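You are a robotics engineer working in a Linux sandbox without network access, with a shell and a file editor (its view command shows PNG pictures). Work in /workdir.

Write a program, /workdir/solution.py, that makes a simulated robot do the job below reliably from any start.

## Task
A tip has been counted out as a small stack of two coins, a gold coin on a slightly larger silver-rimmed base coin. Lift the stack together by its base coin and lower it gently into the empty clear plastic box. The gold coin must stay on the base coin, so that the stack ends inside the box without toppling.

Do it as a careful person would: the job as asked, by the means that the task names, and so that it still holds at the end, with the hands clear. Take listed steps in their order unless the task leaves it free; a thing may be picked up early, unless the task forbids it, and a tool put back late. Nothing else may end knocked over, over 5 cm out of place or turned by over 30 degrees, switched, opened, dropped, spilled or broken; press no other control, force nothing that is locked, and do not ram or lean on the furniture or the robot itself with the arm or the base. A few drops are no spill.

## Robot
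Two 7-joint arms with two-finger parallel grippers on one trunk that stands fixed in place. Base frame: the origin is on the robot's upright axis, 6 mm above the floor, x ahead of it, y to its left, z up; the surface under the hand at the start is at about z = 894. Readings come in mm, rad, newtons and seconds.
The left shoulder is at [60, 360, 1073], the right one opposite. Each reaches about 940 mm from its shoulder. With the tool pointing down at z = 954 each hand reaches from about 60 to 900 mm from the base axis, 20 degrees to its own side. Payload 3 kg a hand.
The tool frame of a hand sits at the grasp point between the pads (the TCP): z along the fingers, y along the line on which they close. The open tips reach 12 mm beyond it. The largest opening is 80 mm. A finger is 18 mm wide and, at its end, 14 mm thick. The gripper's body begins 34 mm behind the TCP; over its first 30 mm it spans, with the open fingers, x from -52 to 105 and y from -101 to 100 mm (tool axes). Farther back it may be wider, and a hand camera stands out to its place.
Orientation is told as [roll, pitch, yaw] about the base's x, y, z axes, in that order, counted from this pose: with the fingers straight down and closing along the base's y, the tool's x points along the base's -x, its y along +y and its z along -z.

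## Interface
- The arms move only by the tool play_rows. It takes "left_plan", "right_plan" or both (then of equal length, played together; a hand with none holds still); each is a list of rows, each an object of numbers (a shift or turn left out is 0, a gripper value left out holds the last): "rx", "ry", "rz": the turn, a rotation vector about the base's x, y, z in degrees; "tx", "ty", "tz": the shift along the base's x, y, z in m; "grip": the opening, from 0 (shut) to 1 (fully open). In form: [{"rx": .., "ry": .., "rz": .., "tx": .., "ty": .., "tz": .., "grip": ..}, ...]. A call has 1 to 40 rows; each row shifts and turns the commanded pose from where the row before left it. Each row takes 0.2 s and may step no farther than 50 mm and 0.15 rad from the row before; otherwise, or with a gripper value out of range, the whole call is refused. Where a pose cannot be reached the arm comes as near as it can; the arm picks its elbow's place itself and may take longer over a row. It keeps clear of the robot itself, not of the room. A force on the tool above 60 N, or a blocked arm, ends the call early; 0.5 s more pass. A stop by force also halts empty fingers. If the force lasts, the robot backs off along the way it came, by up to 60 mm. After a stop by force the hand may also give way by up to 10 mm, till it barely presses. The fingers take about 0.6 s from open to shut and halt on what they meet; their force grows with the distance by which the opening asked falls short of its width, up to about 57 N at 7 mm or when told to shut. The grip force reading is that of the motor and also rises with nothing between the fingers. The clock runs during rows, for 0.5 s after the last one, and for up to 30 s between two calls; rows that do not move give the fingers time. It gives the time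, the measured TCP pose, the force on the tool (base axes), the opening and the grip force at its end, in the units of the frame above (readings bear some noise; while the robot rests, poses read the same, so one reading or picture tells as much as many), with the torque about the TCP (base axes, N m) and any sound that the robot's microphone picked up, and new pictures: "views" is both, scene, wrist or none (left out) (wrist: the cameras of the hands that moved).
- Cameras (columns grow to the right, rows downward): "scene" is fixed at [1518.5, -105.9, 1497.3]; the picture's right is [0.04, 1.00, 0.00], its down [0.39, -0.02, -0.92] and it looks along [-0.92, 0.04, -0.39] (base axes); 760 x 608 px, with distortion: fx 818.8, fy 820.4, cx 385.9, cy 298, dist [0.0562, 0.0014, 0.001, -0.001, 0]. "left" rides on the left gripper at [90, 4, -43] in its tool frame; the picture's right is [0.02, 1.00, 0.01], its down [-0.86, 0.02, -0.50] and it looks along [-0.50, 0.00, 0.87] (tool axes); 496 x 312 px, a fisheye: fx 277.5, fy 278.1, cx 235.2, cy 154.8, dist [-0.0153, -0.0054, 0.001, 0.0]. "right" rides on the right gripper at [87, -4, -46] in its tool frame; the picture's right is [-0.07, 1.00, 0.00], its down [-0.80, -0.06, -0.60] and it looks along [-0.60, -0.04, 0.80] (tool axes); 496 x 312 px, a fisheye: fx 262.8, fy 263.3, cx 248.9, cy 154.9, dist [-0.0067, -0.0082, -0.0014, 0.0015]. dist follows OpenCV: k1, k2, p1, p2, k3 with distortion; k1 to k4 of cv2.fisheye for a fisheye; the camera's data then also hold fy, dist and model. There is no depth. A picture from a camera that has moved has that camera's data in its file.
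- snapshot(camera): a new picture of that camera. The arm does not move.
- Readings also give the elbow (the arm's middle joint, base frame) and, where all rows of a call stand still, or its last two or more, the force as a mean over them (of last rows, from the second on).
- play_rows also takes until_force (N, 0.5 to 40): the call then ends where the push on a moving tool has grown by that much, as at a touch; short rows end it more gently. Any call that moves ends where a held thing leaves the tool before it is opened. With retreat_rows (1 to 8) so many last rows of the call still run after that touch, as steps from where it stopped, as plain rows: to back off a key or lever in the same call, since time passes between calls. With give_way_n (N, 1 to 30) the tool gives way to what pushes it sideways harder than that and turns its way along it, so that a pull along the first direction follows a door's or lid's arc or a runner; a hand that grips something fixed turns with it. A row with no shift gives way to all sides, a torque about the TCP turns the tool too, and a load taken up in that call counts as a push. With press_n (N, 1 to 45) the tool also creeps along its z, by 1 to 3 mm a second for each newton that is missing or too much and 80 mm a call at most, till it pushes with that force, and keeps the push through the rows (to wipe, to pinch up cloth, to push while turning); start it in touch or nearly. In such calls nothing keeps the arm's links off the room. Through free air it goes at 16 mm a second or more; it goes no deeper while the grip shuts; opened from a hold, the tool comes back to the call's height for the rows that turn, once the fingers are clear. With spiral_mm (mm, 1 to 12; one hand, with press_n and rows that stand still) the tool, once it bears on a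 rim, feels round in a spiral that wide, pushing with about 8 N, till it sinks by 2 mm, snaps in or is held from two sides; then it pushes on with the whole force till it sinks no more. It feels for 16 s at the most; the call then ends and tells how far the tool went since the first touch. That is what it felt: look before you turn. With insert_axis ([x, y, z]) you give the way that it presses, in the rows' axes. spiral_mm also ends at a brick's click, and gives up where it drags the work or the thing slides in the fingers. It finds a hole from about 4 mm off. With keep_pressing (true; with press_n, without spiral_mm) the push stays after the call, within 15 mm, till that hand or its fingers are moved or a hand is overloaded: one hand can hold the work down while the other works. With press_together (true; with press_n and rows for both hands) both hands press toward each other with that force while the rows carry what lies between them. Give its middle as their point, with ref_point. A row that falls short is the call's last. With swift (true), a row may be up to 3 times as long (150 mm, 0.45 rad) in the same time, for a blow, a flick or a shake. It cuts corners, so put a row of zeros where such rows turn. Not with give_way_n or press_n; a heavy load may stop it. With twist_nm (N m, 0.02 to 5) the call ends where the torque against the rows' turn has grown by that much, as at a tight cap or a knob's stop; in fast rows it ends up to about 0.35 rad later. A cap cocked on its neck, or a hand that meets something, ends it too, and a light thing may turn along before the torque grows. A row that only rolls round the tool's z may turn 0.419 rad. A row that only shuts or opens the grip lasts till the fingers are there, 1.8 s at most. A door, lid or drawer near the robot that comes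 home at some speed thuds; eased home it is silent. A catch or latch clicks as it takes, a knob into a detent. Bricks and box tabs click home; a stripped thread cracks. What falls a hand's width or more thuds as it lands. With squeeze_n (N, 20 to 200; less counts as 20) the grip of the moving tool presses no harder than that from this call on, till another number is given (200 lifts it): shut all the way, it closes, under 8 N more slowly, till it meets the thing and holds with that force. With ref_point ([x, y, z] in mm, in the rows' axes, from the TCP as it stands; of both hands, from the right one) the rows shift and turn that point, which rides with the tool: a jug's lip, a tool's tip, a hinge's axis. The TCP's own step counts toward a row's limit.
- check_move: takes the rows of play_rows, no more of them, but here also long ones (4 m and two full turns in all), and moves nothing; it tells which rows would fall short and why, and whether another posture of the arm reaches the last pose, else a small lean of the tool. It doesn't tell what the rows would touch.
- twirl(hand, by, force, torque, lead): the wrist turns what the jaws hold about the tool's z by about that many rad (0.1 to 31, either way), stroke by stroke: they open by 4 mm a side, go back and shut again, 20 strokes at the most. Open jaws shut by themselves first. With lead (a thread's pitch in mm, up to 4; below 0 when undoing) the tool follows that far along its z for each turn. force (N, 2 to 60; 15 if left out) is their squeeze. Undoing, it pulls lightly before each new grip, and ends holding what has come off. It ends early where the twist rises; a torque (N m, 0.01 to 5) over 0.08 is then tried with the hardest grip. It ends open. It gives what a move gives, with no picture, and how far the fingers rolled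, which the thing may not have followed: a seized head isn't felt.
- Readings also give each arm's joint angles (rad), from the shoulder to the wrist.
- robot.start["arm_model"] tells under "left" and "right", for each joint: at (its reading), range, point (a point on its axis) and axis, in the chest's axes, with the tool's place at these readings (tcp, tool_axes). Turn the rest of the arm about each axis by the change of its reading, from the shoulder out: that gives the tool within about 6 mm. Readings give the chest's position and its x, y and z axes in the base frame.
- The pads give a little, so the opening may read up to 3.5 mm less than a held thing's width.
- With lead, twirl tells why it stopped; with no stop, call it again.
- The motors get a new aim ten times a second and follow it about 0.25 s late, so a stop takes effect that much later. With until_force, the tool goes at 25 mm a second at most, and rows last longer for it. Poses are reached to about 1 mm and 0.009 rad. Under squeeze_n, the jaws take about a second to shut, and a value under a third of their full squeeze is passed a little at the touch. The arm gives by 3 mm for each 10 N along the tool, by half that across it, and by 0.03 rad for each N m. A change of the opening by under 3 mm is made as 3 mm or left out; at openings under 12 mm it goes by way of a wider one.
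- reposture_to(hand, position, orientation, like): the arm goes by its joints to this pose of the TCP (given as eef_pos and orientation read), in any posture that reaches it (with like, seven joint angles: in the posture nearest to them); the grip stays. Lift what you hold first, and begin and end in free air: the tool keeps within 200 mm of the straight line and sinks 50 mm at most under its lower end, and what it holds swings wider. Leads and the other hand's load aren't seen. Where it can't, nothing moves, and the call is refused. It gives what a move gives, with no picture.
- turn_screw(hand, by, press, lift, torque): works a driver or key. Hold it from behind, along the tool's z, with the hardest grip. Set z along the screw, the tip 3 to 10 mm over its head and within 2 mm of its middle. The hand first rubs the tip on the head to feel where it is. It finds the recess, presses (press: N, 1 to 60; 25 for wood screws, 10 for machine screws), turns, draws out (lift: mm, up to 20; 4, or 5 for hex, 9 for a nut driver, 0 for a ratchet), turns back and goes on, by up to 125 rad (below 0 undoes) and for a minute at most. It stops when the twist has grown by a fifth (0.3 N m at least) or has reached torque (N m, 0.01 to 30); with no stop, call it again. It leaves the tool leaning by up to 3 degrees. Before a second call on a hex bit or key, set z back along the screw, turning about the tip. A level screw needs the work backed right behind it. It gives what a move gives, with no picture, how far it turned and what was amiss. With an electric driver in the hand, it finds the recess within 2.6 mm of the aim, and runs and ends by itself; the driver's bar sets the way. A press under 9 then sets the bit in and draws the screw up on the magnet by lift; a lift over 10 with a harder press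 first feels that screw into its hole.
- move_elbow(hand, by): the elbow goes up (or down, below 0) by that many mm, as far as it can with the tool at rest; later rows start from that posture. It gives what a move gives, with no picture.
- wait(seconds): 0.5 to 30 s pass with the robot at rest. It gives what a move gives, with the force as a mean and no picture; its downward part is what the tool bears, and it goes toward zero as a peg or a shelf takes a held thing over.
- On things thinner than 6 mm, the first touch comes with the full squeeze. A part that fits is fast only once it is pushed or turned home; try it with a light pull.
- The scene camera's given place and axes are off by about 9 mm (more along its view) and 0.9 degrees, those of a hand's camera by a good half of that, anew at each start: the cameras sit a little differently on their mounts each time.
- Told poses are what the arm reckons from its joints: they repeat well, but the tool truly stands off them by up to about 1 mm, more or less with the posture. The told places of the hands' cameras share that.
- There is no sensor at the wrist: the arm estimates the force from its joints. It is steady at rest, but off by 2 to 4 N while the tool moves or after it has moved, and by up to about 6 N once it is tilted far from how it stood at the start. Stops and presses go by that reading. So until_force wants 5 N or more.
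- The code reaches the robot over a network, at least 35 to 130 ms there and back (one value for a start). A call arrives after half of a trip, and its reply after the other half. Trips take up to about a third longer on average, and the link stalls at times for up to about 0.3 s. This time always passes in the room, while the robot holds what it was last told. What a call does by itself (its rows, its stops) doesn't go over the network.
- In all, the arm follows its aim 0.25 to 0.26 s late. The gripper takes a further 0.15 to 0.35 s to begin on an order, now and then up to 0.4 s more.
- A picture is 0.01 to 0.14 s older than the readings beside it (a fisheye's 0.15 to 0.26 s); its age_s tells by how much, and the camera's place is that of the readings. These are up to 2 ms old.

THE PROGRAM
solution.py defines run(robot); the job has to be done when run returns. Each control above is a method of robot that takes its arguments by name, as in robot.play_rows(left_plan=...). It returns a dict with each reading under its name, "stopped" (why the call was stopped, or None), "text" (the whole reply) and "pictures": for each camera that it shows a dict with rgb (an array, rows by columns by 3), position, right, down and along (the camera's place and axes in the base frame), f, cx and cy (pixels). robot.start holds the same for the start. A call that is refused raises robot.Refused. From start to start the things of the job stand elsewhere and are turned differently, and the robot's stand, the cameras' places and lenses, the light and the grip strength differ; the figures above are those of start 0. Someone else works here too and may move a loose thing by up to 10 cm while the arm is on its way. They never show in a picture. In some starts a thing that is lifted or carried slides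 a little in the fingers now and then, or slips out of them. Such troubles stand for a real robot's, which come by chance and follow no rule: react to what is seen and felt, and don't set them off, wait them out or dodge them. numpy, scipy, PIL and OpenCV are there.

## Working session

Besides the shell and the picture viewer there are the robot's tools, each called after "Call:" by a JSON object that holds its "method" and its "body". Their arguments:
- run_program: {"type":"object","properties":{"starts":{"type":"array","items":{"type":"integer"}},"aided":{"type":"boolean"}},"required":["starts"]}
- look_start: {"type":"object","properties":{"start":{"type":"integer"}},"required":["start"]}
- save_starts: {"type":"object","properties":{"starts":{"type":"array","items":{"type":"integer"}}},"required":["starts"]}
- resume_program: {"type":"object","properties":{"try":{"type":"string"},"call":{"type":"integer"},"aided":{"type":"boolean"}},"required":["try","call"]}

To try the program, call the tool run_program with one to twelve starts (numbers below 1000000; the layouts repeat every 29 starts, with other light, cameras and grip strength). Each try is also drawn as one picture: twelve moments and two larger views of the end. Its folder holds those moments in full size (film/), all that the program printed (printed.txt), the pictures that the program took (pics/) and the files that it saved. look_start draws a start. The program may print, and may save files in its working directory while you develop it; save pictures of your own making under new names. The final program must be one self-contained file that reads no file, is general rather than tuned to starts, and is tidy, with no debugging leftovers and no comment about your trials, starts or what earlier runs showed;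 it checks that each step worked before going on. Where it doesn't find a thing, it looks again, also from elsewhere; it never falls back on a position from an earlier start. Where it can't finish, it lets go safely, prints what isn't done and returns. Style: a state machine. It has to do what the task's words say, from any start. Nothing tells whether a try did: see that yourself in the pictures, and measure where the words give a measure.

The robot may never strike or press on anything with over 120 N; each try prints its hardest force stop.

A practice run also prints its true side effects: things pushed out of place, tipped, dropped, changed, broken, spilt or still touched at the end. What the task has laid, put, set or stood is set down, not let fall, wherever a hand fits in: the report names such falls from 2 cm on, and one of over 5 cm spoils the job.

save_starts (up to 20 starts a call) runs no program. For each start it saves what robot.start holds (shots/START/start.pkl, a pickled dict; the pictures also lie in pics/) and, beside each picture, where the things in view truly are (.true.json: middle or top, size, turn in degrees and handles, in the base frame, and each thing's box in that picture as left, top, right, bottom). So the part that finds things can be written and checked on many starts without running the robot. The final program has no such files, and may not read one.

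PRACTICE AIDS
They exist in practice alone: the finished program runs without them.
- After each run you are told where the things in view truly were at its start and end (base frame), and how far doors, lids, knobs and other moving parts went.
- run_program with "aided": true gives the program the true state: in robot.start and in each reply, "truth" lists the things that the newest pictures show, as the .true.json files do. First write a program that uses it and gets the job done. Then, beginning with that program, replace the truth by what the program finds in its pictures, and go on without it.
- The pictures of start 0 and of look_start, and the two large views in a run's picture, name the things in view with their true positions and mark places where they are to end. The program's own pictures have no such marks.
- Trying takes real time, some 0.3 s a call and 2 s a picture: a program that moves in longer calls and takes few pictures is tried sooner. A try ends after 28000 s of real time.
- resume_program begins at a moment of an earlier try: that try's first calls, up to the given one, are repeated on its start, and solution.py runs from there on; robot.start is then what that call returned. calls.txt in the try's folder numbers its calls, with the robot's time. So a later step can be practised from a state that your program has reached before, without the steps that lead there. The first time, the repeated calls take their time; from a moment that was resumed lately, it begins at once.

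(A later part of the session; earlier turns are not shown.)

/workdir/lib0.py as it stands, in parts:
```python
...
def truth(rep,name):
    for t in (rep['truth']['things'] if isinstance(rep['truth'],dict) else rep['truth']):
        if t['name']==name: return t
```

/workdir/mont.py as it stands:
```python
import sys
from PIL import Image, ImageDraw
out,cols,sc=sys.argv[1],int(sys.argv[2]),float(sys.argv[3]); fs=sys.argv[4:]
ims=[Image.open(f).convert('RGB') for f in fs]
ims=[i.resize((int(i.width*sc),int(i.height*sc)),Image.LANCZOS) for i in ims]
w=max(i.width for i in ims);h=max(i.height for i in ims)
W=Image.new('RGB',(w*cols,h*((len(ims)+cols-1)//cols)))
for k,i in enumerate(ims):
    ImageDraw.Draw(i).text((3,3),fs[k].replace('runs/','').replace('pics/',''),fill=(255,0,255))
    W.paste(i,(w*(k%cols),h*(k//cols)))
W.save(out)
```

Call:
{"method": "run_program", "body": {"starts": [0,1,4,5,7,8,9,12,13,14,17,25], "aided": true}}

```text
start 0: the program ran to its end; ended at 46 s after 18 calls; force stops 0; side effects: none; picture: runs/005_start0/film.png
truly, at the start (base frame, mm): two euro coin middle [656.0, 89.0, 901.0], turned -93.0 degrees; note box middle [584.0, -182.0, 938.0], turned -24.0 degrees; fifty cent coin middle [656.0, 89.0, 903.0], turned -93.0 degrees; receipt pad middle [656.0, 89.0, 897.0], turned -93.0 degrees; pay out key middle [820.0, 107.0, 927.0], slid to -0.0 (shut 0.0, open 2.0); plus key middle [782.0, -230.0, 913.0], slid to -0.0 (shut 0.0, open 2.0); ok key middle [817.0, 55.0, 927.0], slid to -0.0 (shut 0.0, open 2.0); equals key middle [784.0, -202.0, 913.0], slid to -0.0 (shut 0.0, open 2.0); ten euro banknote middle [799.0, -318.0, 899.0], its own corners [[735.0, -350.0, 898.0], [862.0, -353.0, 898.0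], [864.0, -286.0, 898.0], [737.0, -283.0, 898.0]], 100% lying open; comma key middle [786.0, -174.0, 913.0], slid to -0.0 (shut 0.0, open 2.0); minus key middle [808.0, -232.0, 913.0], slid to -0.0 (shut 0.0, open 2.0); plus five key middle [857.0, 104.0, 927.0], slid to -0.0 (shut 0.0, open 2.0); three key middle [810.0, -204.0, 913.0], slid to -0.0 (shut 0.0, open 2.0); zero key middle [788.0, -147.0, 913.0], slid to -0.0 (shut 0.0, open 2.0); plus ten key middle [855.0, 53.0, 927.0], slid to -0.0 (shut 0.0, open 2.0); player card middle [793.0, -60.0, 942.0], turned -93.0 degrees
truly, at the end (base frame, mm): two euro coin middle [584.0, -183.0, 898.0], turned -72.0 degrees; note box middle [584.0, -182.0, 938.0], turned -24.0 degrees; fifty cent coin middle [585.0, -182.0, 900.0], turned -72.0 degrees; equals key middle [784.0, -202.0, 913.0], slid to -0.0 (shut 0.0, open 2.0); comma key middle [786.0, -174.0, 913.0], slid to -0.0 (shut 0.0, open 2.0); plus key middle [782.0, -230.0, 913.0], slid to -0.0 (shut 0.0, open 2.0); zero key middle [788.0, -147.0, 913.0], slid to -0.0 (shut 0.0, open 2.0); three key middle [810.0, -204.0, 913.0], slid to -0.0 (shut 0.0, open 2.0); two key middle [812.0, -176.0, 913.0], slid to -0.0 (shut 0.0, open 2.0); player card middle [793.0, -60.0, 942.0], turned -93.0 degrees; minus key middle [808.0, -232.0, 913.0], slid to -0.0 (shut 0.0, open 2.0); one key middle [814.0, -148.0, 913.0], slid to -0.0 (shut 0.0, open 2.0); six key middle [836.0, -206.0, 913.0], slid to -0.0 (shut 0.0, open 2.0); five key middle [838.0, -178.0, 913.0], slid to -0.0 (shut 0.0, open 2.0); times key middle [834.0, -234.0, 913.0], slid to -0.0 (shut 0.0, open 2.0); four key middle [840.0, -150.0, 913.0], slid to -0.0 (shut 0.0, open 2.0)
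truly, parts that move: pay out key slides from 0 (shut) to 2 (open) mm: -0 at the start, -0 to -0 on the way, -0 at the end; plus key slides from 0 (shut) to 2 (open) mm: -0 at the start, -0 to -0 on the way, -0 at the end; ok key slides from 0 (shut) to 2 (open) mm: -0 at the start, -0 to -0 on the way, -0 at the end; equals key slides from 0 (shut) to 2 (open) mm: -0 at the start, -0 to -0 on the way, -0 at the end; comma key slides from 0 (shut) to 2 (open) mm: -0 at the start, -0 to -0 on the way, -0 at the end; minus key slides from 0 (shut) to 2 (open) mm: -0 at the start, -0 to -0 on the way, -0 at the end; plus five key slides from 0 (shut) to 2 (open) mm: -0 at the start, -0 to -0 on the way, -0 at the end; three key slides from 0 (shut) to 2 (open) mm: -0 at the start, -0 to -0 on the way, -0 at the end
R right gy 0.0 clear 122 touch 18.1 rim 53.8 w 24.5 24.5 boxmoved [0. 0.] coin-box [ 0. -1.] gold-base [1. 1. 2.] []

start 1: the program ran to its end; ended at 45 s after 18 calls; force stops 0; side effects: none; picture: runs/005_start1/film.png
truly, at the start (base frame, mm): two euro coin middle [650.0, 129.0, 908.0], turned -83.0 degrees; note box middle [645.0, -56.0, 945.0], turned 114.0 degrees; plus key middle [798.0, -170.0, 920.0], slid to -0.0 (shut 0.0, open 2.0); equals key middle [799.0, -142.0, 920.0], slid to -0.0 (shut 0.0, open 2.0); minus key middle [824.0, -170.0, 920.0], slid to -0.0 (shut 0.0, open 2.0); fifty cent coin middle [650.0, 129.0, 910.0], turned -83.0 degrees; comma key middle [799.0, -114.0, 920.0], slid to -0.0 (shut 0.0, open 2.0); three key middle [825.0, -142.0, 920.0], slid to -0.0 (shut 0.0, open 2.0); receipt pad middle [650.0, 129.0, 904.0], turned -83.0 degrees
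truly, at the end (base frame, mm): two euro coin middle [645.0, -55.0, 905.0], turned -77.0 degrees; note box middle [645.0, -57.0, 945.0], turned 114.0 degrees; fifty cent coin middle [645.0, -55.0, 907.0], turned -77.0 degrees; player card middle [784.0, 0.0, 949.0], turned -83.0 degrees; zero key middle [799.0, -86.0, 920.0], slid to -0.0 (shut 0.0, open 2.0); comma key middle [799.0, -114.0, 920.0], slid to -0.0 (shut 0.0, open 2.0); player card middle [820.0, 4.0, 949.0], turned -83.0 degrees; equals key middle [799.0, -142.0, 920.0], slid to -0.0 (shut 0.0, open 2.0); one key middle [825.0, -86.0, 920.0], slid to -0.0 (shut 0.0, open 2.0); two key middle [825.0, -114.0, 920.0], slid to -0.0 (shut 0.0, open 2.0); receipt pad middle [648.0, 124.0, 904.0], turned -84.0 degrees; plus key middle [798.0, -170.0, 920.0], slid to -0.0 (shut 0.0, open 2.0); three key middle [825.0, -142.0, 920.0], slid to -0.0 (shut 0.0, open 2.0); player card middle [856.0, 9.0, 949.0], turned -83.0 degrees; four key middle [851.0, -86.0, 920.0], slid to -0.0 (shut 0.0, open 2.0); minus key middle [824.0, -170.0, 920.0], slid to -0.0 (shut 0.0, open 2.0)
truly, parts that move: plus key slides from 0 (shut) to 2 (open) mm: -0 at the start, -0 to -0 on the way, -0 at the end; equals key slides from 0 (shut) to 2 (open) mm: -0 at the start, -0 to -0 on the way, -0 at the end; minus key slides from 0 (shut) to 2 (open) mm: -0 at the start, -0 to -0 on the way, -0 at the end; comma key slides from 0 (shut) to 2 (open) mm: -0 at the start, -0 to -0 on the way, -0 at the end; three key slides from 0 (shut) to 2 (open) mm: -0 at the start, -0 to -0 on the way, -0 at the end; ok key slides from 0 (shut) to 2 (open) mm: -0 at the start, -0 to -0 on the way, -0 at the end; zero key slides from 0 (shut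) to 2 (open) mm: -0 at the start, -0 to -0 on the way, -0 at the end; pay out key slides from 0 (shut) to 2 (open) mm: -0 at the start, -0 to -0 on the way, -0 at the end
R left gy -25.0 clear 29 touch 18.5 rim 53.9 w 24.4 22.9 boxmoved [ 0. -1.] coin-box [0. 2.] gold-base [0. 0. 2.] []

start 4: the program ran to its end; ended at 45 s after 18 calls; force stops 0; side effects: none; picture: runs/005_start4/film.png
truly, at the start (base frame, mm): two euro coin middle [674.0, 13.0, 912.0], turned -95.0 degrees; note box middle [548.0, -162.0, 948.0], turned 179.0 degrees; fifty cent coin middle [674.0, 13.0, 914.0], turned -95.0 degrees; receipt pad middle [674.0, 13.0, 907.0], turned -95.0 degrees; equals key middle [787.0, -287.0, 924.0], slid to -0.0 (shut 0.0, open 2.0); plus key middle [784.0, -315.0, 924.0], slid to -0.0 (shut 0.0, open 2.0); comma key middle [790.0, -260.0, 924.0], slid to -0.0 (shut 0.0, open 2.0); zero key middle [792.0, -232.0, 924.0], slid to -0.0 (shut 0.0, open 2.0); player card middle [807.0, -141.0, 952.0], turned -95.0 degrees
truly, at the end (base frame, mm): two euro coin middle [549.0, -162.0, 909.0], turned -141.0 degrees; note box middle [548.0, -162.0, 948.0], turned 179.0 degrees; fifty cent coin middle [550.0, -163.0, 911.0], turned -141.0 degrees; receipt pad middle [674.0, 13.0, 907.0], turned -95.0 degrees; player card middle [807.0, -141.0, 952.0], turned -95.0 degrees; zero key middle [792.0, -232.0, 924.0], slid to -0.0 (shut 0.0, open 2.0); comma key middle [790.0, -260.0, 924.0], slid to -0.0 (shut 0.0, open 2.0); equals key middle [787.0, -287.0, 924.0], slid to -0.0 (shut 0.0, open 2.0); one key middle [818.0, -234.0, 924.0], slid to -0.0 (shut 0.0, open 2.0); plus key middle [784.0, -315.0, 924.0], slid to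 -0.0 (shut 0.0, open 2.0); player card middle [843.0, -144.0, 952.0], turned -95.0 degrees; two key middle [816.0, -262.0, 924.0], slid to -0.0 (shut 0.0, open 2.0); three key middle [813.0, -290.0, 924.0], slid to -0.0 (shut 0.0, open 2.0); four key middle [844.0, -237.0, 924.0], slid to -0.0 (shut 0.0, open 2.0); minus key middle [810.0, -318.0, 924.0], slid to -0.0 (shut 0.0, open 2.0); ok key middle [834.0, -26.0, 938.0], slid to -0.0 (shut 0.0, open 2.0)
truly, parts that move: equals key slides from 0 (shut) to 2 (open) mm: -0 at the start, -0 to -0 on the way, -0 at the end; plus key slides from 0 (shut) to 2 (open) mm: -0 at the start, -0 to -0 on the way, -0 at the end; comma key slides from 0 (shut) to 2 (open) mm: -0 at the start, -0 to -0 on the way, -0 at the end; zero key slides from 0 (shut) to 2 (open) mm: -0 at the start, -0 to -0 on the way, -0 at the end; ok key slides from 0 (shut) to 2 (open) mm: -0 at the start, -0 to -0 on the way, -0 at the end; pay out key slides from 0 (shut) to 2 (open) mm: -0 at the start, -0 to -0 on the way, -0 at the end; plus ten key slides from 0 (shut) to 2 (open) mm: -0 at the start, -0 to -0 on the way, -0 at the end; one key slides from 0 (shut) to 2 (open) mm: -0 at the start, -0 to -0 on the way, -0 at the end
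R left gy 0.0 clear 56 touch 18.8 rim 54.7 w 24.4 24.4 boxmoved [0. 0.] coin-box [1. 0.] gold-base [ 1. -1.  2.] []

start 5: the program ran to its end; ended at 42 s after 18 calls; force stops 0; side effects: none; picture: runs/005_start5/film.png
truly, at the start (base frame, mm): two euro coin middle [669.0, 120.0, 911.0], turned -86.0 degrees; note box middle [662.0, -38.0, 948.0], turned 3.0 degrees; plus key middle [782.0, -183.0, 924.0], slid to -0.0 (shut 0.0, open 2.0); equals key middle [780.0, -155.0, 924.0], slid to -0.0 (shut 0.0, open 2.0); comma key middle [778.0, -127.0, 924.0], slid to -0.0 (shut 0.0, open 2.0)
truly, at the end (base frame, mm): two euro coin middle [668.0, 120.0, 911.0], turned -89.0 degrees; note box middle [662.0, -38.0, 948.0], turned 3.0 degrees; zero key middle [776.0, -99.0, 924.0], slid to -0.0 (shut 0.0, open 2.0); player card middle [823.0, -12.0, 952.0], turned -86.0 degrees; comma key middle [778.0, -127.0, 924.0], slid to -0.0 (shut 0.0, open 2.0); one key middle [802.0, -97.0, 924.0], slid to -0.0 (shut 0.0, open 2.0); equals key middle [780.0, -155.0, 924.0], slid to -0.0 (shut 0.0, open 2.0); two key middle [804.0, -125.0, 924.0], slid to -0.0 (shut 0.0, open 2.0); fifty cent coin middle [670.0, 121.0, 914.0], turned -89.0 degrees; receipt pad middle [666.0, 118.0, 907.0], turned -86.0 degrees; four key middle [828.0, -95.0, 924.0], slid to -0.0 (shut 0.0, open 2.0); player card middle [859.0, -10.0, 952.0], turned -86.0 degrees; three key middle [806.0, -153.0, 924.0], slid to -0.0 (shut 0.0, open 2.0); plus key middle [782.0, -183.0, 924.0], slid to -0.0 (shut 0.0, open 2.0); five key middle [830.0, -123.0, 924.0], slid to -0.0 (shut 0.0, open 2.0); seven key middle [854.0, -94.0, 924.0], slid to -0.0 (shut 0.0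, open 2.0)
truly, parts that move: plus key slides from 0 (shut) to 2 (open) mm: -0 at the start, -0 to -0 on the way, -0 at the end; equals key slides from 0 (shut) to 2 (open) mm: -0 at the start, -0 to -0 on the way, -0 at the end; comma key slides from 0 (shut) to 2 (open) mm: -0 at the start, -0 to -0 on the way, -0 at the end; ok key slides from 0 (shut) to 2 (open) mm: -0 at the start, -0 to -0 on the way, -0 at the end; zero key slides from 0 (shut) to 2 (open) mm: -0 at the start, -0 to -0 on the way, -0 at the end; pay out key slides from 0 (shut) to 2 (open) mm: -0 at the start, -0 to -0 on the way, -0 at the end; one key slides from 0 (shut) to 2 (open) mm: -0 at the start, -0 to -0 on the way, -0 at the end; plus ten key slides from 0 (shut) to 2 (open) mm: -0 at the start, -0 to -0 on the way, -0 at the end
R left gy -55.0 clear 31 touch 18.4 rim 53.9 w 24.4 0.0 boxmoved [0. 0.] coin-box [  6. 158.] gold-base [2. 1. 3.] ['lift -']

start 7: the program ran to its end; ended at 43 s after 18 calls; force stops 0; side effects: none; picture: runs/005_start7/film.png
truly, at the start (base frame, mm): two euro coin middle [628.0, 135.0, 910.0], turned -87.0 degrees; note box middle [675.0, 9.0, 947.0], turned 101.0 degrees; fifty cent coin middle [628.0, 135.0, 912.0], turned -87.0 degrees; receipt pad middle [628.0, 135.0, 906.0], turned -87.0 degrees; mug middle [524.0, 655.0, 947.0], turned 132.0 degrees; desk pad middle [673.0, 574.0, 904.0], turned -87.0 degrees; pay out key middle [788.0, 171.0, 936.0], slid to -0.0 (shut 0.0, open 2.0); zero key middle [775.0, -104.0, 922.0], slid to -0.0 (shut 0.0, open 2.0); player card middle [781.0, 2.0, 951.0], turned -87.0 degrees; comma key middle [777.0, -132.0, 922.0], slid to -0.0 (shut 0.0, open 2.0); equals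 key middle [778.0, -160.0, 922.0], slid to -0.0 (shut 0.0, open 2.0)
truly, at the end (base frame, mm): two euro coin middle [675.0, 10.0, 907.0], turned -75.0 degrees; note box middle [675.0, 9.0, 947.0], turned 101.0 degrees; fifty cent coin middle [676.0, 8.0, 909.0], turned -75.0 degrees; player card middle [781.0, 2.0, 951.0], turned -87.0 degrees; player card middle [817.0, 4.0, 951.0], turned -87.0 degrees; ok key middle [791.0, 119.0, 936.0], slid to -0.0 (shut 0.0, open 2.0); zero key middle [775.0, -104.0, 922.0], slid to -0.0 (shut 0.0, open 2.0); receipt pad middle [629.0, 137.0, 906.0], turned -87.0 degrees; player card middle [853.0, 6.0, 951.0], turned -87.0 degrees; one key middle [801.0, -103.0, 922.0], slid to -0.0 (shut 0.0, open 2.0); comma key middle [777.0, -132.0, 922.0], slid to -0.0 (shut 0.0, open 2.0); card rack middle [851.0, 6.0, 916.0], turned -87.0 degrees; plus ten key middle [829.0, 121.0, 936.0], slid to -0.0 (shut 0.0, open 2.0); four key middle [827.0, -101.0, 922.0], slid to -0.0 (shut 0.0, open 2.0); pay out key middle [788.0, 171.0, 936.0], slid to -0.0 (shut 0.0, open 2.0); two key middle [803.0, -131.0, 922.0], slid to -0.0 (shut 0.0, open 2.0)
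truly, parts that move: pay out key slides from 0 (shut) to 2 (open) mm: -0 at the start, -0 to -0 on the way, -0 at the end; zero key slides from 0 (shut) to 2 (open) mm: -0 at the start, -0 to -0 on the way, -0 at the end; comma key slides from 0 (shut) to 2 (open) mm: -0 at the start, -0 to -0 on the way, -0 at the end; equals key slides from 0 (shut) to 2 (open) mm: -0 at the start, -0 to -0 on the way, -0 at the end; ok key slides from 0 (shut) to 2 (open) mm: -0 at the start, -0 to -0 on the way, -0 at the end; plus ten key slides from 0 (shut) to 2 (open) mm: -0 at the start, -0 to -0 on the way, -0 at the end; plus five key slides from 0 (shut) to 2 (open) mm: -0 at the start, -0 to -0 on the way, -0 at the end; one key slides from 0 (shut) to 2 (open) mm: -0 at the start, -0 to -0 on the way, -0 at the end
R left gy -45.0 clear 27 touch 18.1 rim 53.4 w 24.5 24.5 boxmoved [0. 0.] coin-box [0. 1.] gold-base [ 1. -2.  2.] []

start 8: the program ran to its end; ended at 44 s after 18 calls; force stops 0; side effects: none; picture: runs/005_start8/film.png
truly, at the start (base frame, mm): two euro coin middle [649.0, -11.0, 910.0], turned -96.0 degrees; note box middle [548.0, -184.0, 947.0], turned 99.0 degrees; plus key middle [748.0, -355.0, 922.0], slid to -0.0 (shut 0.0, open 2.0); equals key middle [751.0, -327.0, 922.0], slid to -0.0 (shut 0.0, open 2.0); player card middle [746.0, -179.0, 950.0], turned -93.0 degrees; comma key middle [753.0, -299.0, 922.0], slid to -0.0 (shut 0.0, open 2.0); zero key middle [756.0, -271.0, 922.0], slid to -0.0 (shut 0.0, open 2.0); fifty cent coin middle [649.0, -11.0, 912.0], turned -96.0 degrees; minus key middle [774.0, -358.0, 922.0], slid to -0.0 (shut 0.0, open 2.0); three key middle [777.0, -330.0, 922.0], slid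 to -0.0 (shut 0.0, open 2.0); two key middle [779.0, -302.0, 922.0], slid to -0.0 (shut 0.0, open 2.0); receipt pad middle [649.0, -11.0, 906.0], turned -96.0 degrees; player card middle [782.0, -181.0, 950.0], turned -93.0 degrees; one key middle [782.0, -274.0, 922.0], slid to -0.0 (shut 0.0, open 2.0)
truly, at the end (base frame, mm): two euro coin middle [548.0, -184.0, 907.0], turned -42.0 degrees; note box middle [549.0, -184.0, 947.0], turned 99.0 degrees; fifty cent coin middle [548.0, -184.0, 909.0], turned -43.0 degrees; player card middle [746.0, -179.0, 950.0], turned -93.0 degrees; receipt pad middle [649.0, -15.0, 906.0], turned -96.0 degrees; player card middle [782.0, -181.0, 950.0], turned -93.0 degrees; zero key middle [756.0, -271.0, 922.0], slid to -0.0 (shut 0.0, open 2.0); comma key middle [753.0, -299.0, 922.0], slid to -0.0 (shut 0.0, open 2.0); equals key middle [751.0, -327.0, 922.0], slid to -0.0 (shut 0.0, open 2.0); one key middle [782.0, -274.0, 922.0], slid to -0.0 (shut 0.0, open 2.0); player card middle [818.0, -183.0, 950.0], turned -93.0 degrees; two key middle [779.0, -302.0, 922.0], slid to -0.0 (shut 0.0, open 2.0); plus key middle [748.0, -355.0, 922.0], slid to -0.0 (shut 0.0, open 2.0); card rack middle [816.0, -183.0, 916.0], turned -93.0 degrees; three key middle [777.0, -330.0, 922.0], slid to -0.0 (shut 0.0, open 2.0); four key middle [808.0, -277.0, 922.0], slid to -0.0 (shut 0.0, open 2.0)
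truly, parts that move: plus key slides from 0 (shut) to 2 (open) mm: -0 at the start, -0 to -0 on the way, -0 at the end; equals key slides from 0 (shut) to 2 (open) mm: -0 at the start, -0 to -0 on the way, -0 at the end; comma key slides from 0 (shut) to 2 (open) mm: -0 at the start, -0 to -0 on the way, -0 at the end; zero key slides from 0 (shut) to 2 (open) mm: -0 at the start, -0 to -0 on the way, -0 at the end; minus key slides from 0 (shut) to 2 (open) mm: -0 at the start, -0 to -0 on the way, -0 at the end; three key slides from 0 (shut) to 2 (open) mm: -0 at the start, -0 to -0 on the way, -0 at the end; two key slides from 0 (shut) to 2 (open) mm: -0 at the start, -0 to -0 on the way, -0 at the end; one key slides from 0 (shut) to 2 (open) mm: -0 at the start, -0 to -0 on the way, -0 at the end
R right gy 0.0 clear 35 touch 17.8 rim 53.4 w 24.5 24.5 boxmoved [1. 0.] coin-box [-1.  0.] gold-base [0. 0. 2.] []

start 9: the program ran to its end; ended at 44 s after 18 calls; force stops 0; side effects: none; picture: runs/005_start9/film.png
truly, at the start (base frame, mm): two euro coin middle [672.0, 174.0, 914.0], turned -85.0 degrees; note box middle [672.0, 11.0, 951.0], turned -69.0 degrees; plus key middle [835.0, -144.0, 926.0], slid to -0.0 (shut 0.0, open 2.0); equals key middle [832.0, -116.0, 926.0], slid to -0.0 (shut 0.0, open 2.0); comma key middle [830.0, -89.0, 926.0], slid to -0.0 (shut 0.0, open 2.0); minus key middle [861.0, -142.0, 926.0], slid to -0.0 (shut 0.0, open 2.0); zero key middle [827.0, -61.0, 926.0], slid to -0.0 (shut 0.0, open 2.0); three key middle [858.0, -114.0, 926.0], slid to -0.0 (shut 0.0, open 2.0); two key middle [856.0, -86.0, 926.0], slid to -0.0 (shut 0.0, open 2.0); one key middle [853.0, -58.0, 926.0], slid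 to -0.0 (shut 0.0, open 2.0); ten euro banknote middle [873.0, -208.0, 912.0], its own corners [[814.0, -249.0, 911.0], [940.0, -234.0, 911.0], [932.0, -167.0, 911.0], [806.0, -182.0, 911.0]], 100% lying open; times key middle [887.0, -140.0, 927.0], slid to -0.0 (shut 0.0, open 2.0); six key middle [884.0, -112.0, 926.0], slid to -0.0 (shut 0.0, open 2.0); five key middle [881.0, -84.0, 926.0], slid to -0.0 (shut 0.0, open 2.0); four key middle [879.0, -56.0, 926.0], slid to -0.0 (shut 0.0, open 2.0); clear key middle [912.0, -137.0, 926.0], slid to -0.0 (shut 0.0, open 2.0)
truly, at the end (base frame, mm): two euro coin middle [672.0, 10.0, 911.0], turned -69.0 degrees; note box middle [672.0, 11.0, 951.0], turned -69.0 degrees; fifty cent coin middle [671.0, 11.0, 913.0], turned -69.0 degrees; player card middle [841.0, 61.0, 955.0], turned -83.0 degrees; zero key middle [827.0, -61.0, 926.0], slid to -0.0 (shut 0.0, open 2.0); receipt pad middle [671.0, 172.0, 910.0], turned -85.0 degrees; comma key middle [830.0, -89.0, 926.0], slid to -0.0 (shut 0.0, open 2.0); one key middle [853.0, -58.0, 926.0], slid to -0.0 (shut 0.0, open 2.0); player card middle [876.0, 66.0, 955.0], turned -83.0 degrees; equals key middle [832.0, -116.0, 926.0], slid to -0.0 (shut 0.0, open 2.0); two key middle [856.0, -86.0, 926.0], slid to -0.0 (shut 0.0, open 2.0); ok key middle [836.0, 163.0, 940.0], slid to -0.0 (shut 0.0, open 2.0); four key middle [879.0, -56.0, 926.0], slid to -0.0 (shut 0.0, open 2.0); three key middle [858.0, -114.0, 926.0], slid to -0.0 (shut 0.0, open 2.0); plus key middle [835.0, -144.0, 926.0], slid to -0.0 (shut 0.0, open 2.0); five key middle [881.0, -84.0, 926.0], slid to -0.0 (shut 0.0, open 2.0)
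truly, parts that move: plus key slides from 0 (shut) to 2 (open) mm: -0 at the start, -0 to -0 on the way, -0 at the end; equals key slides from 0 (shut) to 2 (open) mm: -0 at the start, -0 to -0 on the way, -0 at the end; comma key slides from 0 (shut) to 2 (open) mm: -0 at the start, -0 to -0 on the way, -0 at the end; minus key slides from 0 (shut) to 2 (open) mm: -0 at the start, -0 to -0 on the way, -0 at the end; zero key slides from 0 (shut) to 2 (open) mm: -0 at the start, -0 to -0 on the way, -0 at the end; three key slides from 0 (shut) to 2 (open) mm: -0 at the start, -0 to -0 on the way, -0 at the end; two key slides from 0 (shut) to 2 (open) mm: -0 at the start, -0 to -0 on the way, -0 at the end; one key slides from 0 (shut) to 2 (open) mm: -0 at the start, -0 to -0 on the way, -0 at the end
R left gy -40.0 clear 28 touch 18.1 rim 53.8 w 24.3 24.3 boxmoved [0. 0.] coin-box [ 0. -1.] gold-base [-1.  1.  2.] []

start 12: the program ran to its end; ended at 47 s after 18 calls; force stops 0; side effects: none; picture: runs/005_start12/film.png
truly, at the start (base frame, mm): two euro coin middle [665.0, -17.0, 914.0], turned -96.0 degrees; note box middle [570.0, -257.0, 951.0], turned -4.0 degrees; fifty cent coin middle [665.0, -17.0, 916.0], turned -96.0 degrees; receipt pad middle [665.0, -17.0, 910.0], turned -96.0 degrees
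truly, at the end (base frame, mm): two euro coin middle [571.0, -257.0, 911.0], turned -55.0 degrees; note box middle [571.0, -257.0, 951.0], turned -4.0 degrees; fifty cent coin middle [566.0, -258.0, 913.0], turned -56.0 degrees; zero key middle [770.0, -278.0, 926.0], slid to -0.0 (shut 0.0, open 2.0); comma key middle [767.0, -306.0, 926.0], slid to -0.0 (shut 0.0, open 2.0); equals key middle [764.0, -334.0, 926.0], slid to -0.0 (shut 0.0, open 2.0); plus key middle [761.0, -361.0, 926.0], slid to -0.0 (shut 0.0, open 2.0); player card middle [794.0, -174.0, 954.0], turned -96.0 degrees; one key middle [796.0, -281.0, 926.0], slid to -0.0 (shut 0.0, open 2.0); two key middle [793.0, -309.0, 926.0], slid to -0.0 (shut 0.0, open 2.0); three key middle [790.0, -336.0, 926.0], slid to -0.0 (shut 0.0, open 2.0); minus key middle [787.0, -364.0, 926.0], slid to -0.0 (shut 0.0, open 2.0); four key middle [822.0, -284.0, 926.0], slid to -0.0 (shut 0.0, open 2.0); five key middle [819.0, -311.0, 926.0], slid to -0.0 (shut 0.0, open 2.0); player card middle [829.0, -178.0, 954.0], turned -96.0 degrees; six key middle [816.0, -339.0, 926.0], slid to -0.0 (shut 0.0, open 2.0)
truly, parts that move: ok key slides from 0 (shut) to 2 (open) mm: -0 at the start, -0 to -0 on the way, -0 at the end; zero key slides from 0 (shut) to 2 (open) mm: -0 at the start, -0 to -0 on the way, -0 at the end; comma key slides from 0 (shut) to 2 (open) mm: -0 at the start, -0 to -0 on the way, -0 at the end; one key slides from 0 (shut) to 2 (open) mm: -0 at the start, -0 to -0 on the way, -0 at the end; pay out key slides from 0 (shut) to 2 (open) mm: -0 at the start, -0 to -0 on the way, -0 at the end; plus ten key slides from 0 (shut) to 2 (open) mm: -0 at the start, -0 to -0 on the way, -0 at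 the end; equals key slides from 0 (shut) to 2 (open) mm: -0 at the start, -0 to -0 on the way, -0 at the end; two key slides from 0 (shut) to 2 (open) mm: -0 at the start, -0 to -0 on the way, -0 at the end
R right gy 0.0 clear 94 touch 18.0 rim 53.8 w 24.1 24.1 boxmoved [1. 0.] coin-box [0. 0.] gold-base [-5. -1.  2.] []

start 13: the program ran to its end; ended at 45 s after 18 calls; force stops 0; side effects: none; picture: runs/005_start13/film.png
truly, at the start (base frame, mm): two euro coin middle [697.0, 161.0, 912.0], turned -83.0 degrees; note box middle [722.0, -22.0, 949.0], turned -136.0 degrees; fifty cent coin middle [697.0, 161.0, 914.0], turned -83.0 degrees; receipt pad middle [697.0, 161.0, 908.0], turned -83.0 degrees; equals key middle [864.0, -126.0, 924.0], slid to -0.0 (shut 0.0, open 2.0); plus key middle [867.0, -154.0, 924.0], slid to -0.0 (shut 0.0, open 2.0); comma key middle [861.0, -98.0, 924.0], slid to -0.0 (shut 0.0, open 2.0); zero key middle [858.0, -70.0, 924.0], slid to -0.0 (shut 0.0, open 2.0); player card middle [836.0, 41.0, 952.0], turned -91.0 degrees; three key middle [890.0, -123.0, 924.0], slid to -0.0 (shut 0.0, open 2.0); minus key middle [893.0, -151.0, 924.0], slid to -0.0 (shut 0.0, open 2.0); two key middle [887.0, -95.0, 924.0], slid to -0.0 (shut 0.0, open 2.0); one key middle [884.0, -67.0, 924.0], slid to -0.0 (shut 0.0, open 2.0); player card middle [872.0, 40.0, 952.0], turned -91.0 degrees; six key middle [916.0, -120.0, 924.0], slid to -0.0 (shut 0.0, open 2.0); times key middle [919.0, -148.0, 924.0], slid to -0.0 (shut 0.0, open 2.0)
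truly, at the end (base frame, mm): two euro coin middle [722.0, -22.0, 909.0], turned -64.0 degrees; note box middle [723.0, -23.0, 949.0], turned -136.0 degrees; fifty cent coin middle [723.0, -22.0, 911.0], turned -63.0 degrees; player card middle [836.0, 41.0, 952.0], turned -91.0 degrees; player card middle [872.0, 40.0, 952.0], turned -91.0 degrees; zero key middle [858.0, -70.0, 924.0], slid to -0.0 (shut 0.0, open 2.0); comma key middle [861.0, -98.0, 924.0], slid to -0.0 (shut 0.0, open 2.0); one key middle [884.0, -67.0, 924.0], slid to -0.0 (shut 0.0, open 2.0); equals key middle [864.0, -126.0, 924.0], slid to -0.0 (shut 0.0, open 2.0); player card middle [908.0, 39.0, 952.0], turned -91.0 degrees; two key middle [887.0, -95.0, 924.0], slid to -0.0 (shut 0.0, open 2.0); four key middle [909.0, -64.0, 924.0], slid to -0.0 (shut 0.0, open 2.0); three key middle [890.0, -123.0, 924.0], slid to -0.0 (shut 0.0, open 2.0); plus key middle [867.0, -154.0, 924.0], slid to -0.0 (shut 0.0, open 2.0); card rack middle [906.0, 39.0, 918.0], turned -91.0 degrees; receipt pad middle [698.0, 164.0, 908.0], turned -84.0 degrees
truly, parts that move: equals key slides from 0 (shut) to 2 (open) mm: -0 at the start, -0 to -0 on the way, -0 at the end; plus key slides from 0 (shut) to 2 (open) mm: -0 at the start, -0 to -0 on the way, -0 at the end; comma key slides from 0 (shut) to 2 (open) mm: -0 at the start, -0 to -0 on the way, -0 at the end; zero key slides from 0 (shut) to 2 (open) mm: -0 at the start, -0 to -0 on the way, -0 at the end; three key slides from 0 (shut) to 2 (open) mm: -0 at the start, -0 to -0 on the way, -0 at the end; minus key slides from 0 (shut) to 2 (open) mm: -0 at the start, -0 to -0 on the way, -0 at the end; two key slides from 0 (shut) to 2 (open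) mm: -0 at the start, -0 to -0 on the way, -0 at the end; one key slides from 0 (shut) to 2 (open) mm: -0 at the start, -0 to -0 on the way, -0 at the end
R left gy -20.0 clear 29 touch 17.5 rim 52.9 w 24.4 24.4 boxmoved [ 1. -1.] coin-box [-1.  1.] gold-base [1. 0. 2.] []

start 14: the program ran to its end; ended at 48 s after 18 calls; force stops 0; side effects: none; picture: runs/005_start14/film.png
truly, at the start (base frame, mm): two euro coin middle [692.0, 72.0, 913.0], turned -93.0 degrees; note box middle [653.0, -225.0, 950.0], turned 142.0 degrees; fifty cent coin middle [692.0, 72.0, 916.0], turned -93.0 degrees; receipt pad middle [692.0, 72.0, 909.0], turned -93.0 degrees; player card middle [789.0, -80.0, 954.0], turned -93.0 degrees; player card middle [825.0, -82.0, 954.0], turned -93.0 degrees; ok key middle [853.0, 38.0, 940.0], slid to -0.0 (shut 0.0, open 2.0); pay out key middle [855.0, 90.0, 940.0], slid to -0.0 (shut 0.0, open 2.0)
truly, at the end (base frame, mm): two euro coin middle [654.0, -224.0, 910.0], turned -86.0 degrees; note box middle [653.0, -225.0, 950.0], turned 142.0 degrees; fifty cent coin middle [656.0, -223.0, 913.0], turned -86.0 degrees; equals key middle [810.0, -238.0, 926.0], slid to -0.0 (shut 0.0, open 2.0); comma key middle [811.0, -210.0, 926.0], slid to -0.0 (shut 0.0, open 2.0); plus key middle [808.0, -266.0, 926.0], slid to -0.0 (shut 0.0, open 2.0); zero key middle [813.0, -182.0, 926.0], slid to -0.0 (shut 0.0, open 2.0); player card middle [789.0, -80.0, 954.0], turned -93.0 degrees; three key middle [836.0, -240.0, 926.0], slid to -0.0 (shut 0.0, open 2.0); two key middle [837.0, -212.0, 926.0], slid to -0.0 (shut 0.0, open 2.0); minus key middle [834.0, -268.0, 926.0], slid to -0.0 (shut 0.0, open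 2.0); one key middle [838.0, -184.0, 926.0], slid to -0.0 (shut 0.0, open 2.0); player card middle [825.0, -82.0, 954.0], turned -93.0 degrees; six key middle [862.0, -241.0, 926.0], slid to -0.0 (shut 0.0, open 2.0); five key middle [863.0, -213.0, 926.0], slid to -0.0 (shut 0.0, open 2.0); times key middle [860.0, -269.0, 926.0], slid to -0.0 (shut 0.0, open 2.0)
truly, parts that move: ok key slides from 0 (shut) to 2 (open) mm: -0 at the start, -0 to -0 on the way, -0 at the end; pay out key slides from 0 (shut) to 2 (open) mm: -0 at the start, -0 to -0 on the way, -0 at the end; zero key slides from 0 (shut) to 2 (open) mm: -0 at the start, -0 to -0 on the way, -0 at the end; comma key slides from 0 (shut) to 2 (open) mm: -0 at the start, -0 to -0 on the way, -0 at the end; one key slides from 0 (shut) to 2 (open) mm: -0 at the start, -0 to -0 on the way, -0 at the end; equals key slides from 0 (shut) to 2 (open) mm: -0 at the start, -0 to -0 on the way, -0 at the end; two key slides from 0 (shut) to 2 (open) mm: -0 at the start, -0 to -0 on the way, -0 at the end; four key slides from 0 (shut) to 2 (open) mm: -0 at the start, -0 to -0 on the way, -0 at the end
R right gy 0.0 clear 131 touch 18.5 rim 54.2 w 24.4 24.4 boxmoved [0. 0.] coin-box [1. 1.] gold-base [2. 1. 3.] []

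start 17: the program ran to its end; ended at 47 s after 18 calls; force stops 0; side effects: none; picture: runs/005_start17/film.png
truly, at the start (base frame, mm): two euro coin middle [658.0, 150.0, 904.0], turned -85.0 degrees; note box middle [565.0, -155.0, 940.0], turned -83.0 degrees; fifty cent coin middle [658.0, 150.0, 906.0], turned -85.0 degrees; receipt pad middle [658.0, 150.0, 899.0], turned -85.0 degrees; plus key middle [796.0, -170.0, 916.0], slid to -0.0 (shut 0.0, open 2.0)
truly, at the end (base frame, mm): two euro coin middle [564.0, -155.0, 901.0], turned -119.0 degrees; note box middle [565.0, -156.0, 940.0], turned -83.0 degrees; fifty cent coin middle [564.0, -155.0, 903.0], turned -121.0 degrees; equals key middle [795.0, -142.0, 916.0], slid to -0.0 (shut 0.0, open 2.0); comma key middle [793.0, -114.0, 916.0], slid to -0.0 (shut 0.0, open 2.0); plus key middle [796.0, -170.0, 916.0], slid to -0.0 (shut 0.0, open 2.0); zero key middle [791.0, -86.0, 916.0], slid to -0.0 (shut 0.0, open 2.0); player card middle [767.0, 18.0, 944.0], turned -90.0 degrees; three key middle [820.0, -140.0, 916.0], slid to -0.0 (shut 0.0, open 2.0); two key middle [819.0, -112.0, 916.0], slid to -0.0 (shut 0.0, open 2.0); minus key middle [822.0, -168.0, 916.0], slid to -0.0 (shut 0.0, open 2.0); one key middle [817.0, -84.0, 916.0], slid to -0.0 (shut 0.0, open 2.0); six key middle [846.0, -138.0, 916.0], slid to -0.0 (shut 0.0, open 2.0); player card middle [803.0, 18.0, 944.0], turned -90.0 degrees; five key middle [845.0, -110.0, 916.0], slid to -0.0 (shut 0.0, open 2.0); times key middle [848.0, -166.0, 916.0], slid to -0.0 (shut 0.0, open 2.0)
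truly, parts that move: plus key slides from 0 (shut) to 2 (open) mm: -0 at the start, -0 to -0 on the way, -0 at the end; zero key slides from 0 (shut) to 2 (open) mm: -0 at the start, -0 to -0 on the way, -0 at the end; comma key slides from 0 (shut) to 2 (open) mm: -0 at the start, -0 to -0 on the way, -0 at the end; one key slides from 0 (shut) to 2 (open) mm: -0 at the start, -0 to -0 on the way, -0 at the end; equals key slides from 0 (shut) to 2 (open) mm: -0 at the start, -0 to -0 on the way, -0 at the end; two key slides from 0 (shut) to 2 (open) mm: -0 at the start, -0 to -0 on the way, -0 at the end; ok key slides from 0 (shut) to 2 (open) mm: -0 at the start, -0 to -0 on the way, -0 at the end; four key slides from 0 (shut) to 2 (open) mm: -0 at the start, -0 to -0 on the way, -0 at the end
R left gy 0.0 clear 152 touch 19.2 rim 54.8 w 24.2 24.3 boxmoved [ 0. -1.] coin-box [-1.  1.] gold-base [0. 0. 2.] []

start 25: the program ran to its end; ended at 46 s after 18 calls; force stops 0; side effects: none; picture: runs/005_start25/film.png
truly, at the start (base frame, mm): two euro coin middle [668.0, 30.0, 905.0], turned -97.0 degrees; note box middle [672.0, -259.0, 942.0], turned 6.0 degrees; plus key middle [762.0, -315.0, 918.0], slid to -0.0 (shut 0.0, open 2.0); equals key middle [765.0, -287.0, 918.0], slid to -0.0 (shut 0.0, open 2.0); ten euro banknote middle [786.0, -385.0, 903.0], its own corners [[720.0, -413.0, 903.0], [846.0, -424.0, 903.0], [852.0, -357.0, 903.0], [726.0, -346.0, 903.0]], 100% lying open; minus key middle [788.0, -318.0, 918.0], slid to -0.0 (shut 0.0, open 2.0); fifty cent coin middle [668.0, 30.0, 908.0], turned -97.0 degrees; comma key middle [769.0, -259.0, 918.0], slid to -0.0 (shut 0.0, open 2.0); receipt pad middle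 [668.0, 30.0, 901.0], turned -97.0 degrees; three key middle [791.0, -290.0, 918.0], slid to -0.0 (shut 0.0, open 2.0); times key middle [814.0, -321.0, 918.0], slid to -0.0 (shut 0.0, open 2.0); zero key middle [772.0, -231.0, 918.0], slid to -0.0 (shut 0.0, open 2.0); two key middle [794.0, -262.0, 918.0], slid to -0.0 (shut 0.0, open 2.0); six key middle [817.0, -293.0, 918.0], slid to -0.0 (shut 0.0, open 2.0); one key middle [798.0, -234.0, 918.0], slid to -0.0 (shut 0.0, open 2.0); clear key middle [840.0, -324.0, 918.0], slid to -0.0 (shut 0.0, open 2.0)
truly, at the end (base frame, mm): two euro coin middle [671.0, -260.0, 902.0], turned -46.0 degrees; note box middle [672.0, -259.0, 942.0], turned 6.0 degrees; fifty cent coin middle [676.0, -257.0, 905.0], turned -47.0 degrees; comma key middle [769.0, -259.0, 918.0], slid to -0.0 (shut 0.0, open 2.0); equals key middle [765.0, -287.0, 918.0], slid to -0.0 (shut 0.0, open 2.0); zero key middle [772.0, -231.0, 918.0], slid to -0.0 (shut 0.0, open 2.0); plus key middle [762.0, -315.0, 918.0], slid to -0.0 (shut 0.0, open 2.0); two key middle [794.0, -262.0, 918.0], slid to -0.0 (shut 0.0, open 2.0); three key middle [791.0, -290.0, 918.0], slid to -0.0 (shut 0.0, open 2.0); one key middle [798.0, -234.0, 918.0], slid to -0.0 (shut 0.0, open 2.0); minus key middle [788.0, -318.0, 918.0], slid to -0.0 (shut 0.0, open 2.0); five key middle [820.0, -265.0, 918.0], slid to -0.0 (shut 0.0, open 2.0); six key middle [817.0, -293.0, 918.0], slid to -0.0 (shut 0.0, open 2.0); four key middle [823.0, -237.0, 918.0], slid to -0.0 (shut 0.0, open 2.0); times key middle [814.0, -321.0, 918.0], slid to -0.0 (shut 0.0, open 2.0); calculator middle [829.0, -280.0, 907.0], turned -97.0 degrees
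truly, parts that move: plus key slides from 0 (shut) to 2 (open) mm: -0 at the start, -0 to -0 on the way, -0 at the end; equals key slides from 0 (shut) to 2 (open) mm: -0 at the start, -0 to -0 on the way, -0 at the end; minus key slides from 0 (shut) to 2 (open) mm: -0 at the start, -0 to -0 on the way, -0 at the end; comma key slides from 0 (shut) to 2 (open) mm: -0 at the start, -0 to -0 on the way, -0 at the end; three key slides from 0 (shut) to 2 (open) mm: -0 at the start, -0 to -0 on the way, -0 at the end; times key slides from 0 (shut) to 2 (open) mm: -0 at the start, -0 to -0 on the way, -0 at the end; zero key slides from 0 (shut) to 2 (open) mm: -0 at the start, -0 to -0 on the way, -0 at the end; two key slides from 0 (shut) to 2 (open) mm: -0 at the start, -0 to -0 on the way, -0 at the end
R right gy 0.0 clear 133 touch 19.3 rim 54.9 w 24.4 24.4 boxmoved [0. 0.] coin-box [-1. -1.] gold-base [5. 3. 3.] []
```

```bash
cd /workdir; cat > trace.py <<'E'
import pickle,sys,numpy as np
from lib0 import truth
for d in sys.argv[2:]:
    print(d)
    L=pickle.load(open(d+'/log.pkl','rb'))
    for tag,side,r in L[int(sys.argv[1]):]:
        o=''
        if r.get('truth'):
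            for n in('two euro coin','fifty cent coin','receipt pad'):
                t=truth(r,n)
                if t: o+=f" {n[0]}{np.round(np.subtract(t['centre'],r[side+'_eef_pos']),1).tolist()} {t['yaw']:.0f}/{t['tilt']}"
        print(' ',tag[:5],r[side+'_eef_pos'][2],r[side+'_grip_width'],r[side+'_grip_force'],r[side+'_wrist_force'][2],o,[v for k,v in r.items() if 'sound' in k or 'hear' in k] or '')
E
mv trace.py trc.py; python trc.py 9 runs/005_start{1,5,12,25}; python mont.py v/m.png 3 1.2 $(ls runs/005_start1/pics/*left.png | tail -6)  $(ls runs/005_start25/pics/*right.png | tail -3)
```

```text
runs/005_start1
  coin5 929.1 38.0 0.1 -0.5  t[-0.4, -0.7, -21.1] -83/0 f[-0.4, -0.7, -19.1] -83/0 r[-0.4, -0.7, -25.1] -83/0 
  touch 919.5 38.0 0.1 -0.4  t[-0.6, -1.3, -11.5] -83/0 f[-0.6, -1.3, -9.5] -83/0 r[-0.6, -1.3, -15.5] -83/0 
  shut 919.7 24.4 17.0 -1.6  t[0.5, 0.7, -11.7] -83/0 f[0.5, -0.3, -9.7] -82/0 r[-2.5, -5.3, -15.7] -84/0 
  lift  965.2 24.4 17.5 -1.1  t[0.5, 0.3, -11.2] -83/0 f[0.5, 0.3, -9.2] -82/0 r[-2.5, -5.7, -61.2] -84/0 
  near  1012.9 24.4 17.4 -0.1  t[0.2, -0.1, -11.9] -79/0 f[0.2, -0.1, -8.9] -78/0 r[-0.8, 64.9, -108.9] -84/0 
  over  1012.8 24.4 17.6 -0.3  t[0.8, 0.5, -11.8] -79/0 f[0.8, 0.5, -9.8] -78/0 r[2.8, 180.5, -108.8] -84/0 
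  in -> 963.4 22.9 16.8 -0.4  t[-0.3, 0.2, -58.4] -77/0 f[0.7, 0.2, -12.4] -77/0 r[2.7, 179.2, -59.4] -84/0 
  rim - 954.9 22.9 16.7 1.0  t[-1.1, 0.3, -49.9] -77/0 f[0.9, 0.3, -11.9] -77/0 r[1.9, 179.3, -50.9] -84/0 
  open 955.1 29.9 0.0 -0.5  t[0.2, 0.3, -50.1] -77/0 f[0.2, 0.3, -48.1] -77/0 r[3.2, 179.3, -51.1] -84/0 
  up -> 1050.9 29.9 0.0 -0.7  t[-0.8, 0.4, -145.9] -77/0 f[-0.8, 0.4, -143.9] -77/0 r[2.2, 179.4, -146.9] -84/0 
runs/005_start5
  coin5 932.3 38.0 0.1 -2.0  t[0.1, 0.4, -21.3] -86/0 f[0.1, 0.4, -18.3] -86/0 r[0.1, 0.4, -25.3] -86/0 
  touch 922.4 38.0 0.0 0.2  t[-0.4, 0.3, -11.4] -86/0 f[-0.4, 0.3, -9.4] -86/0 r[-0.4, 0.3, -15.4] -86/0 
  shut 922.6 24.4 17.2 0.1  t[-0.4, 0.2, -11.6] -87/0 f[-0.4, 0.2, -8.6] -86/0 r[-3.4, -1.8, -15.6] -86/0 
  lift  969.1 20.6 0.0 -0.8  t[-0.5, -0.1, -58.1] -89/0 f[1.5, 0.9, -55.1] -89/0 r[-2.5, -2.1, -62.1] -86/0 
  near  1015.9 0.0 35.9 0.0  t[1.7, 43.7, -104.9] -89/0 f[3.7, 44.7, -101.9] -89/0 r[-0.3, 41.7, -108.9] -86/0 
  over  1015.3 0.0 35.4 -0.6  t[6.6, 157.6, -104.3] -89/0 f[8.6, 158.6, -101.3] -89/0 r[4.6, 155.6, -108.3] -86/0 
  in -> 966.8 0.0 35.6 0.4  t[5.6, 156.9, -55.8] -89/0 f[7.6, 157.9, -52.8] -89/0 r[3.6, 154.9, -59.8] -86/0 
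  rim - 957.9 0.0 35.7 0.6  t[5.1, 158.3, -46.9] -89/0 f[7.1, 159.3, -43.9] -89/0 r[3.1, 156.3, -50.9] -86/0 
  open 957.9 30.0 0.1 0.3  t[5.1, 158.3, -46.9] -89/0 f[7.1, 159.3, -43.9] -89/0 r[3.1, 156.3, -50.9] -86/0 
  up -> 1053.6 30.0 0.1 -1.6  t[5.6, 158.0, -142.6] -89/0 f[7.6, 159.0, -139.6] -89/0 r[3.6, 156.0, -146.6] -86/0 
runs/005_start12
  coin5 935.0 38.1 0.0 -0.1  t[0.1, 0.1, -21.0] -96/0 f[0.1, 0.1, -19.0] -96/0 r[0.1, 0.1, -25.0] -96/0 
  touch 925.0 38.1 0.0 1.3  t[0.3, 0.2, -11.0] -96/0 f[0.3, 0.2, -9.0] -96/0 r[0.3, 0.2, -15.0] -96/0 
  shut 925.0 24.1 18.4 0.7  t[0.4, 0.2, -11.0] -96/0 f[0.4, 0.2, -9.0] -96/0 r[0.4, 1.2, -15.0] -96/0 
  lift  971.7 24.1 18.8 -2.0  t[-0.7, -0.1, -11.7] -96/0 f[-0.7, -0.1, -8.7] -96/0 r[-0.7, 0.9, -61.7] -96/0 
  near  1019.4 24.1 18.5 -1.9  t[-0.6, 0.8, -11.4] -55/0 f[-0.6, 0.8, -9.4] -55/0 r[52.4, 133.8, -109.4] -96/0 
  over  1020.3 24.1 18.2 -1.0  t[-0.1, 0.0, -11.3] -55/0 f[-0.1, 0.0, -9.3] -55/0 
  in -> 968.0 24.1 19.2 0.6  t[-0.1, 0.3, -11.0] -55/0 f[-0.1, 0.3, -9.0] -55/0 r[94.9, 241.3, -58.0] -96/0 
  rim - 960.8 24.1 18.3 1.3  t[-0.1, 0.2, -11.8] -55/0 f[-0.1, 0.2, -8.8] -55/0 r[93.9, 241.2, -50.8] -96/0 
  open 960.9 30.1 0.0 1.1  t[0.7, 0.2, -49.9] -55/0 f[-4.3, -0.8, -47.9] -56/0 r[94.7, 241.2, -50.9] -96/0 
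  up -> 1056.7 30.1 0.0 -1.0  t[0.4, 0.6, -145.7] -55/0 f[-4.6, -0.4, -143.7] -56/0 
runs/005_start25
  coin5 926.3 38.0 0.0 0.5  t[-0.4, -0.3, -21.3] -97/0 f[-0.4, -0.3, -18.3] -97/0 r[-0.4, -0.3, -25.3] -97/0 
  touch 917.3 38.0 0.1 1.5  t[-0.8, -0.2, -12.3] -97/0 f[-0.8, -0.2, -9.3] -97/0 r[-0.8, -0.2, -16.3] -97/0 
  shut 917.5 24.4 17.2 0.9  t[-0.8, -1.2, -11.5] -97/0 f[0.2, -1.2, -9.5] -97/0 r[0.2, 2.8, -16.5] -97/0 
  lift  962.5 24.4 18.5 0.3  t[-0.8, -1.0, -11.5] -97/1 f[-0.8, -1.0, -9.5] -97/1 r[1.2, 4.0, -61.5] -97/0 
  near  1009.9 24.4 18.1 0.6  t[-0.5, -0.9, -11.9] -47/0 f[-0.5, -0.9, -9.9] -47/0 r[-0.5, 177.1, -108.9] -97/0 
  over  1009.4 24.4 18.2 0.5  t[-0.6, -1.5, -11.4] -46/1 f[-0.6, -1.5, -9.4] -46/1 
  in -> 960.1 24.4 17.9 1.1  t[-1.1, -1.2, -12.1] -46/1 f[-1.1, -1.2, -9.1] -47/1 
  rim - 952.9 24.4 17.7 1.5  t[-0.3, -1.5, -11.9] -47/0 f[-0.3, -1.5, -9.9] -47/0 
  open 952.9 30.4 0.1 0.4  t[-1.3, -1.5, -50.9] -46/0 f[3.7, 1.5, -47.9] -47/0 
  up -> 1047.8 30.4 0.1 -0.1  t[-0.7, -1.1, -145.8] -46/0 f[4.3, 1.9, -142.8] -47/0 
```

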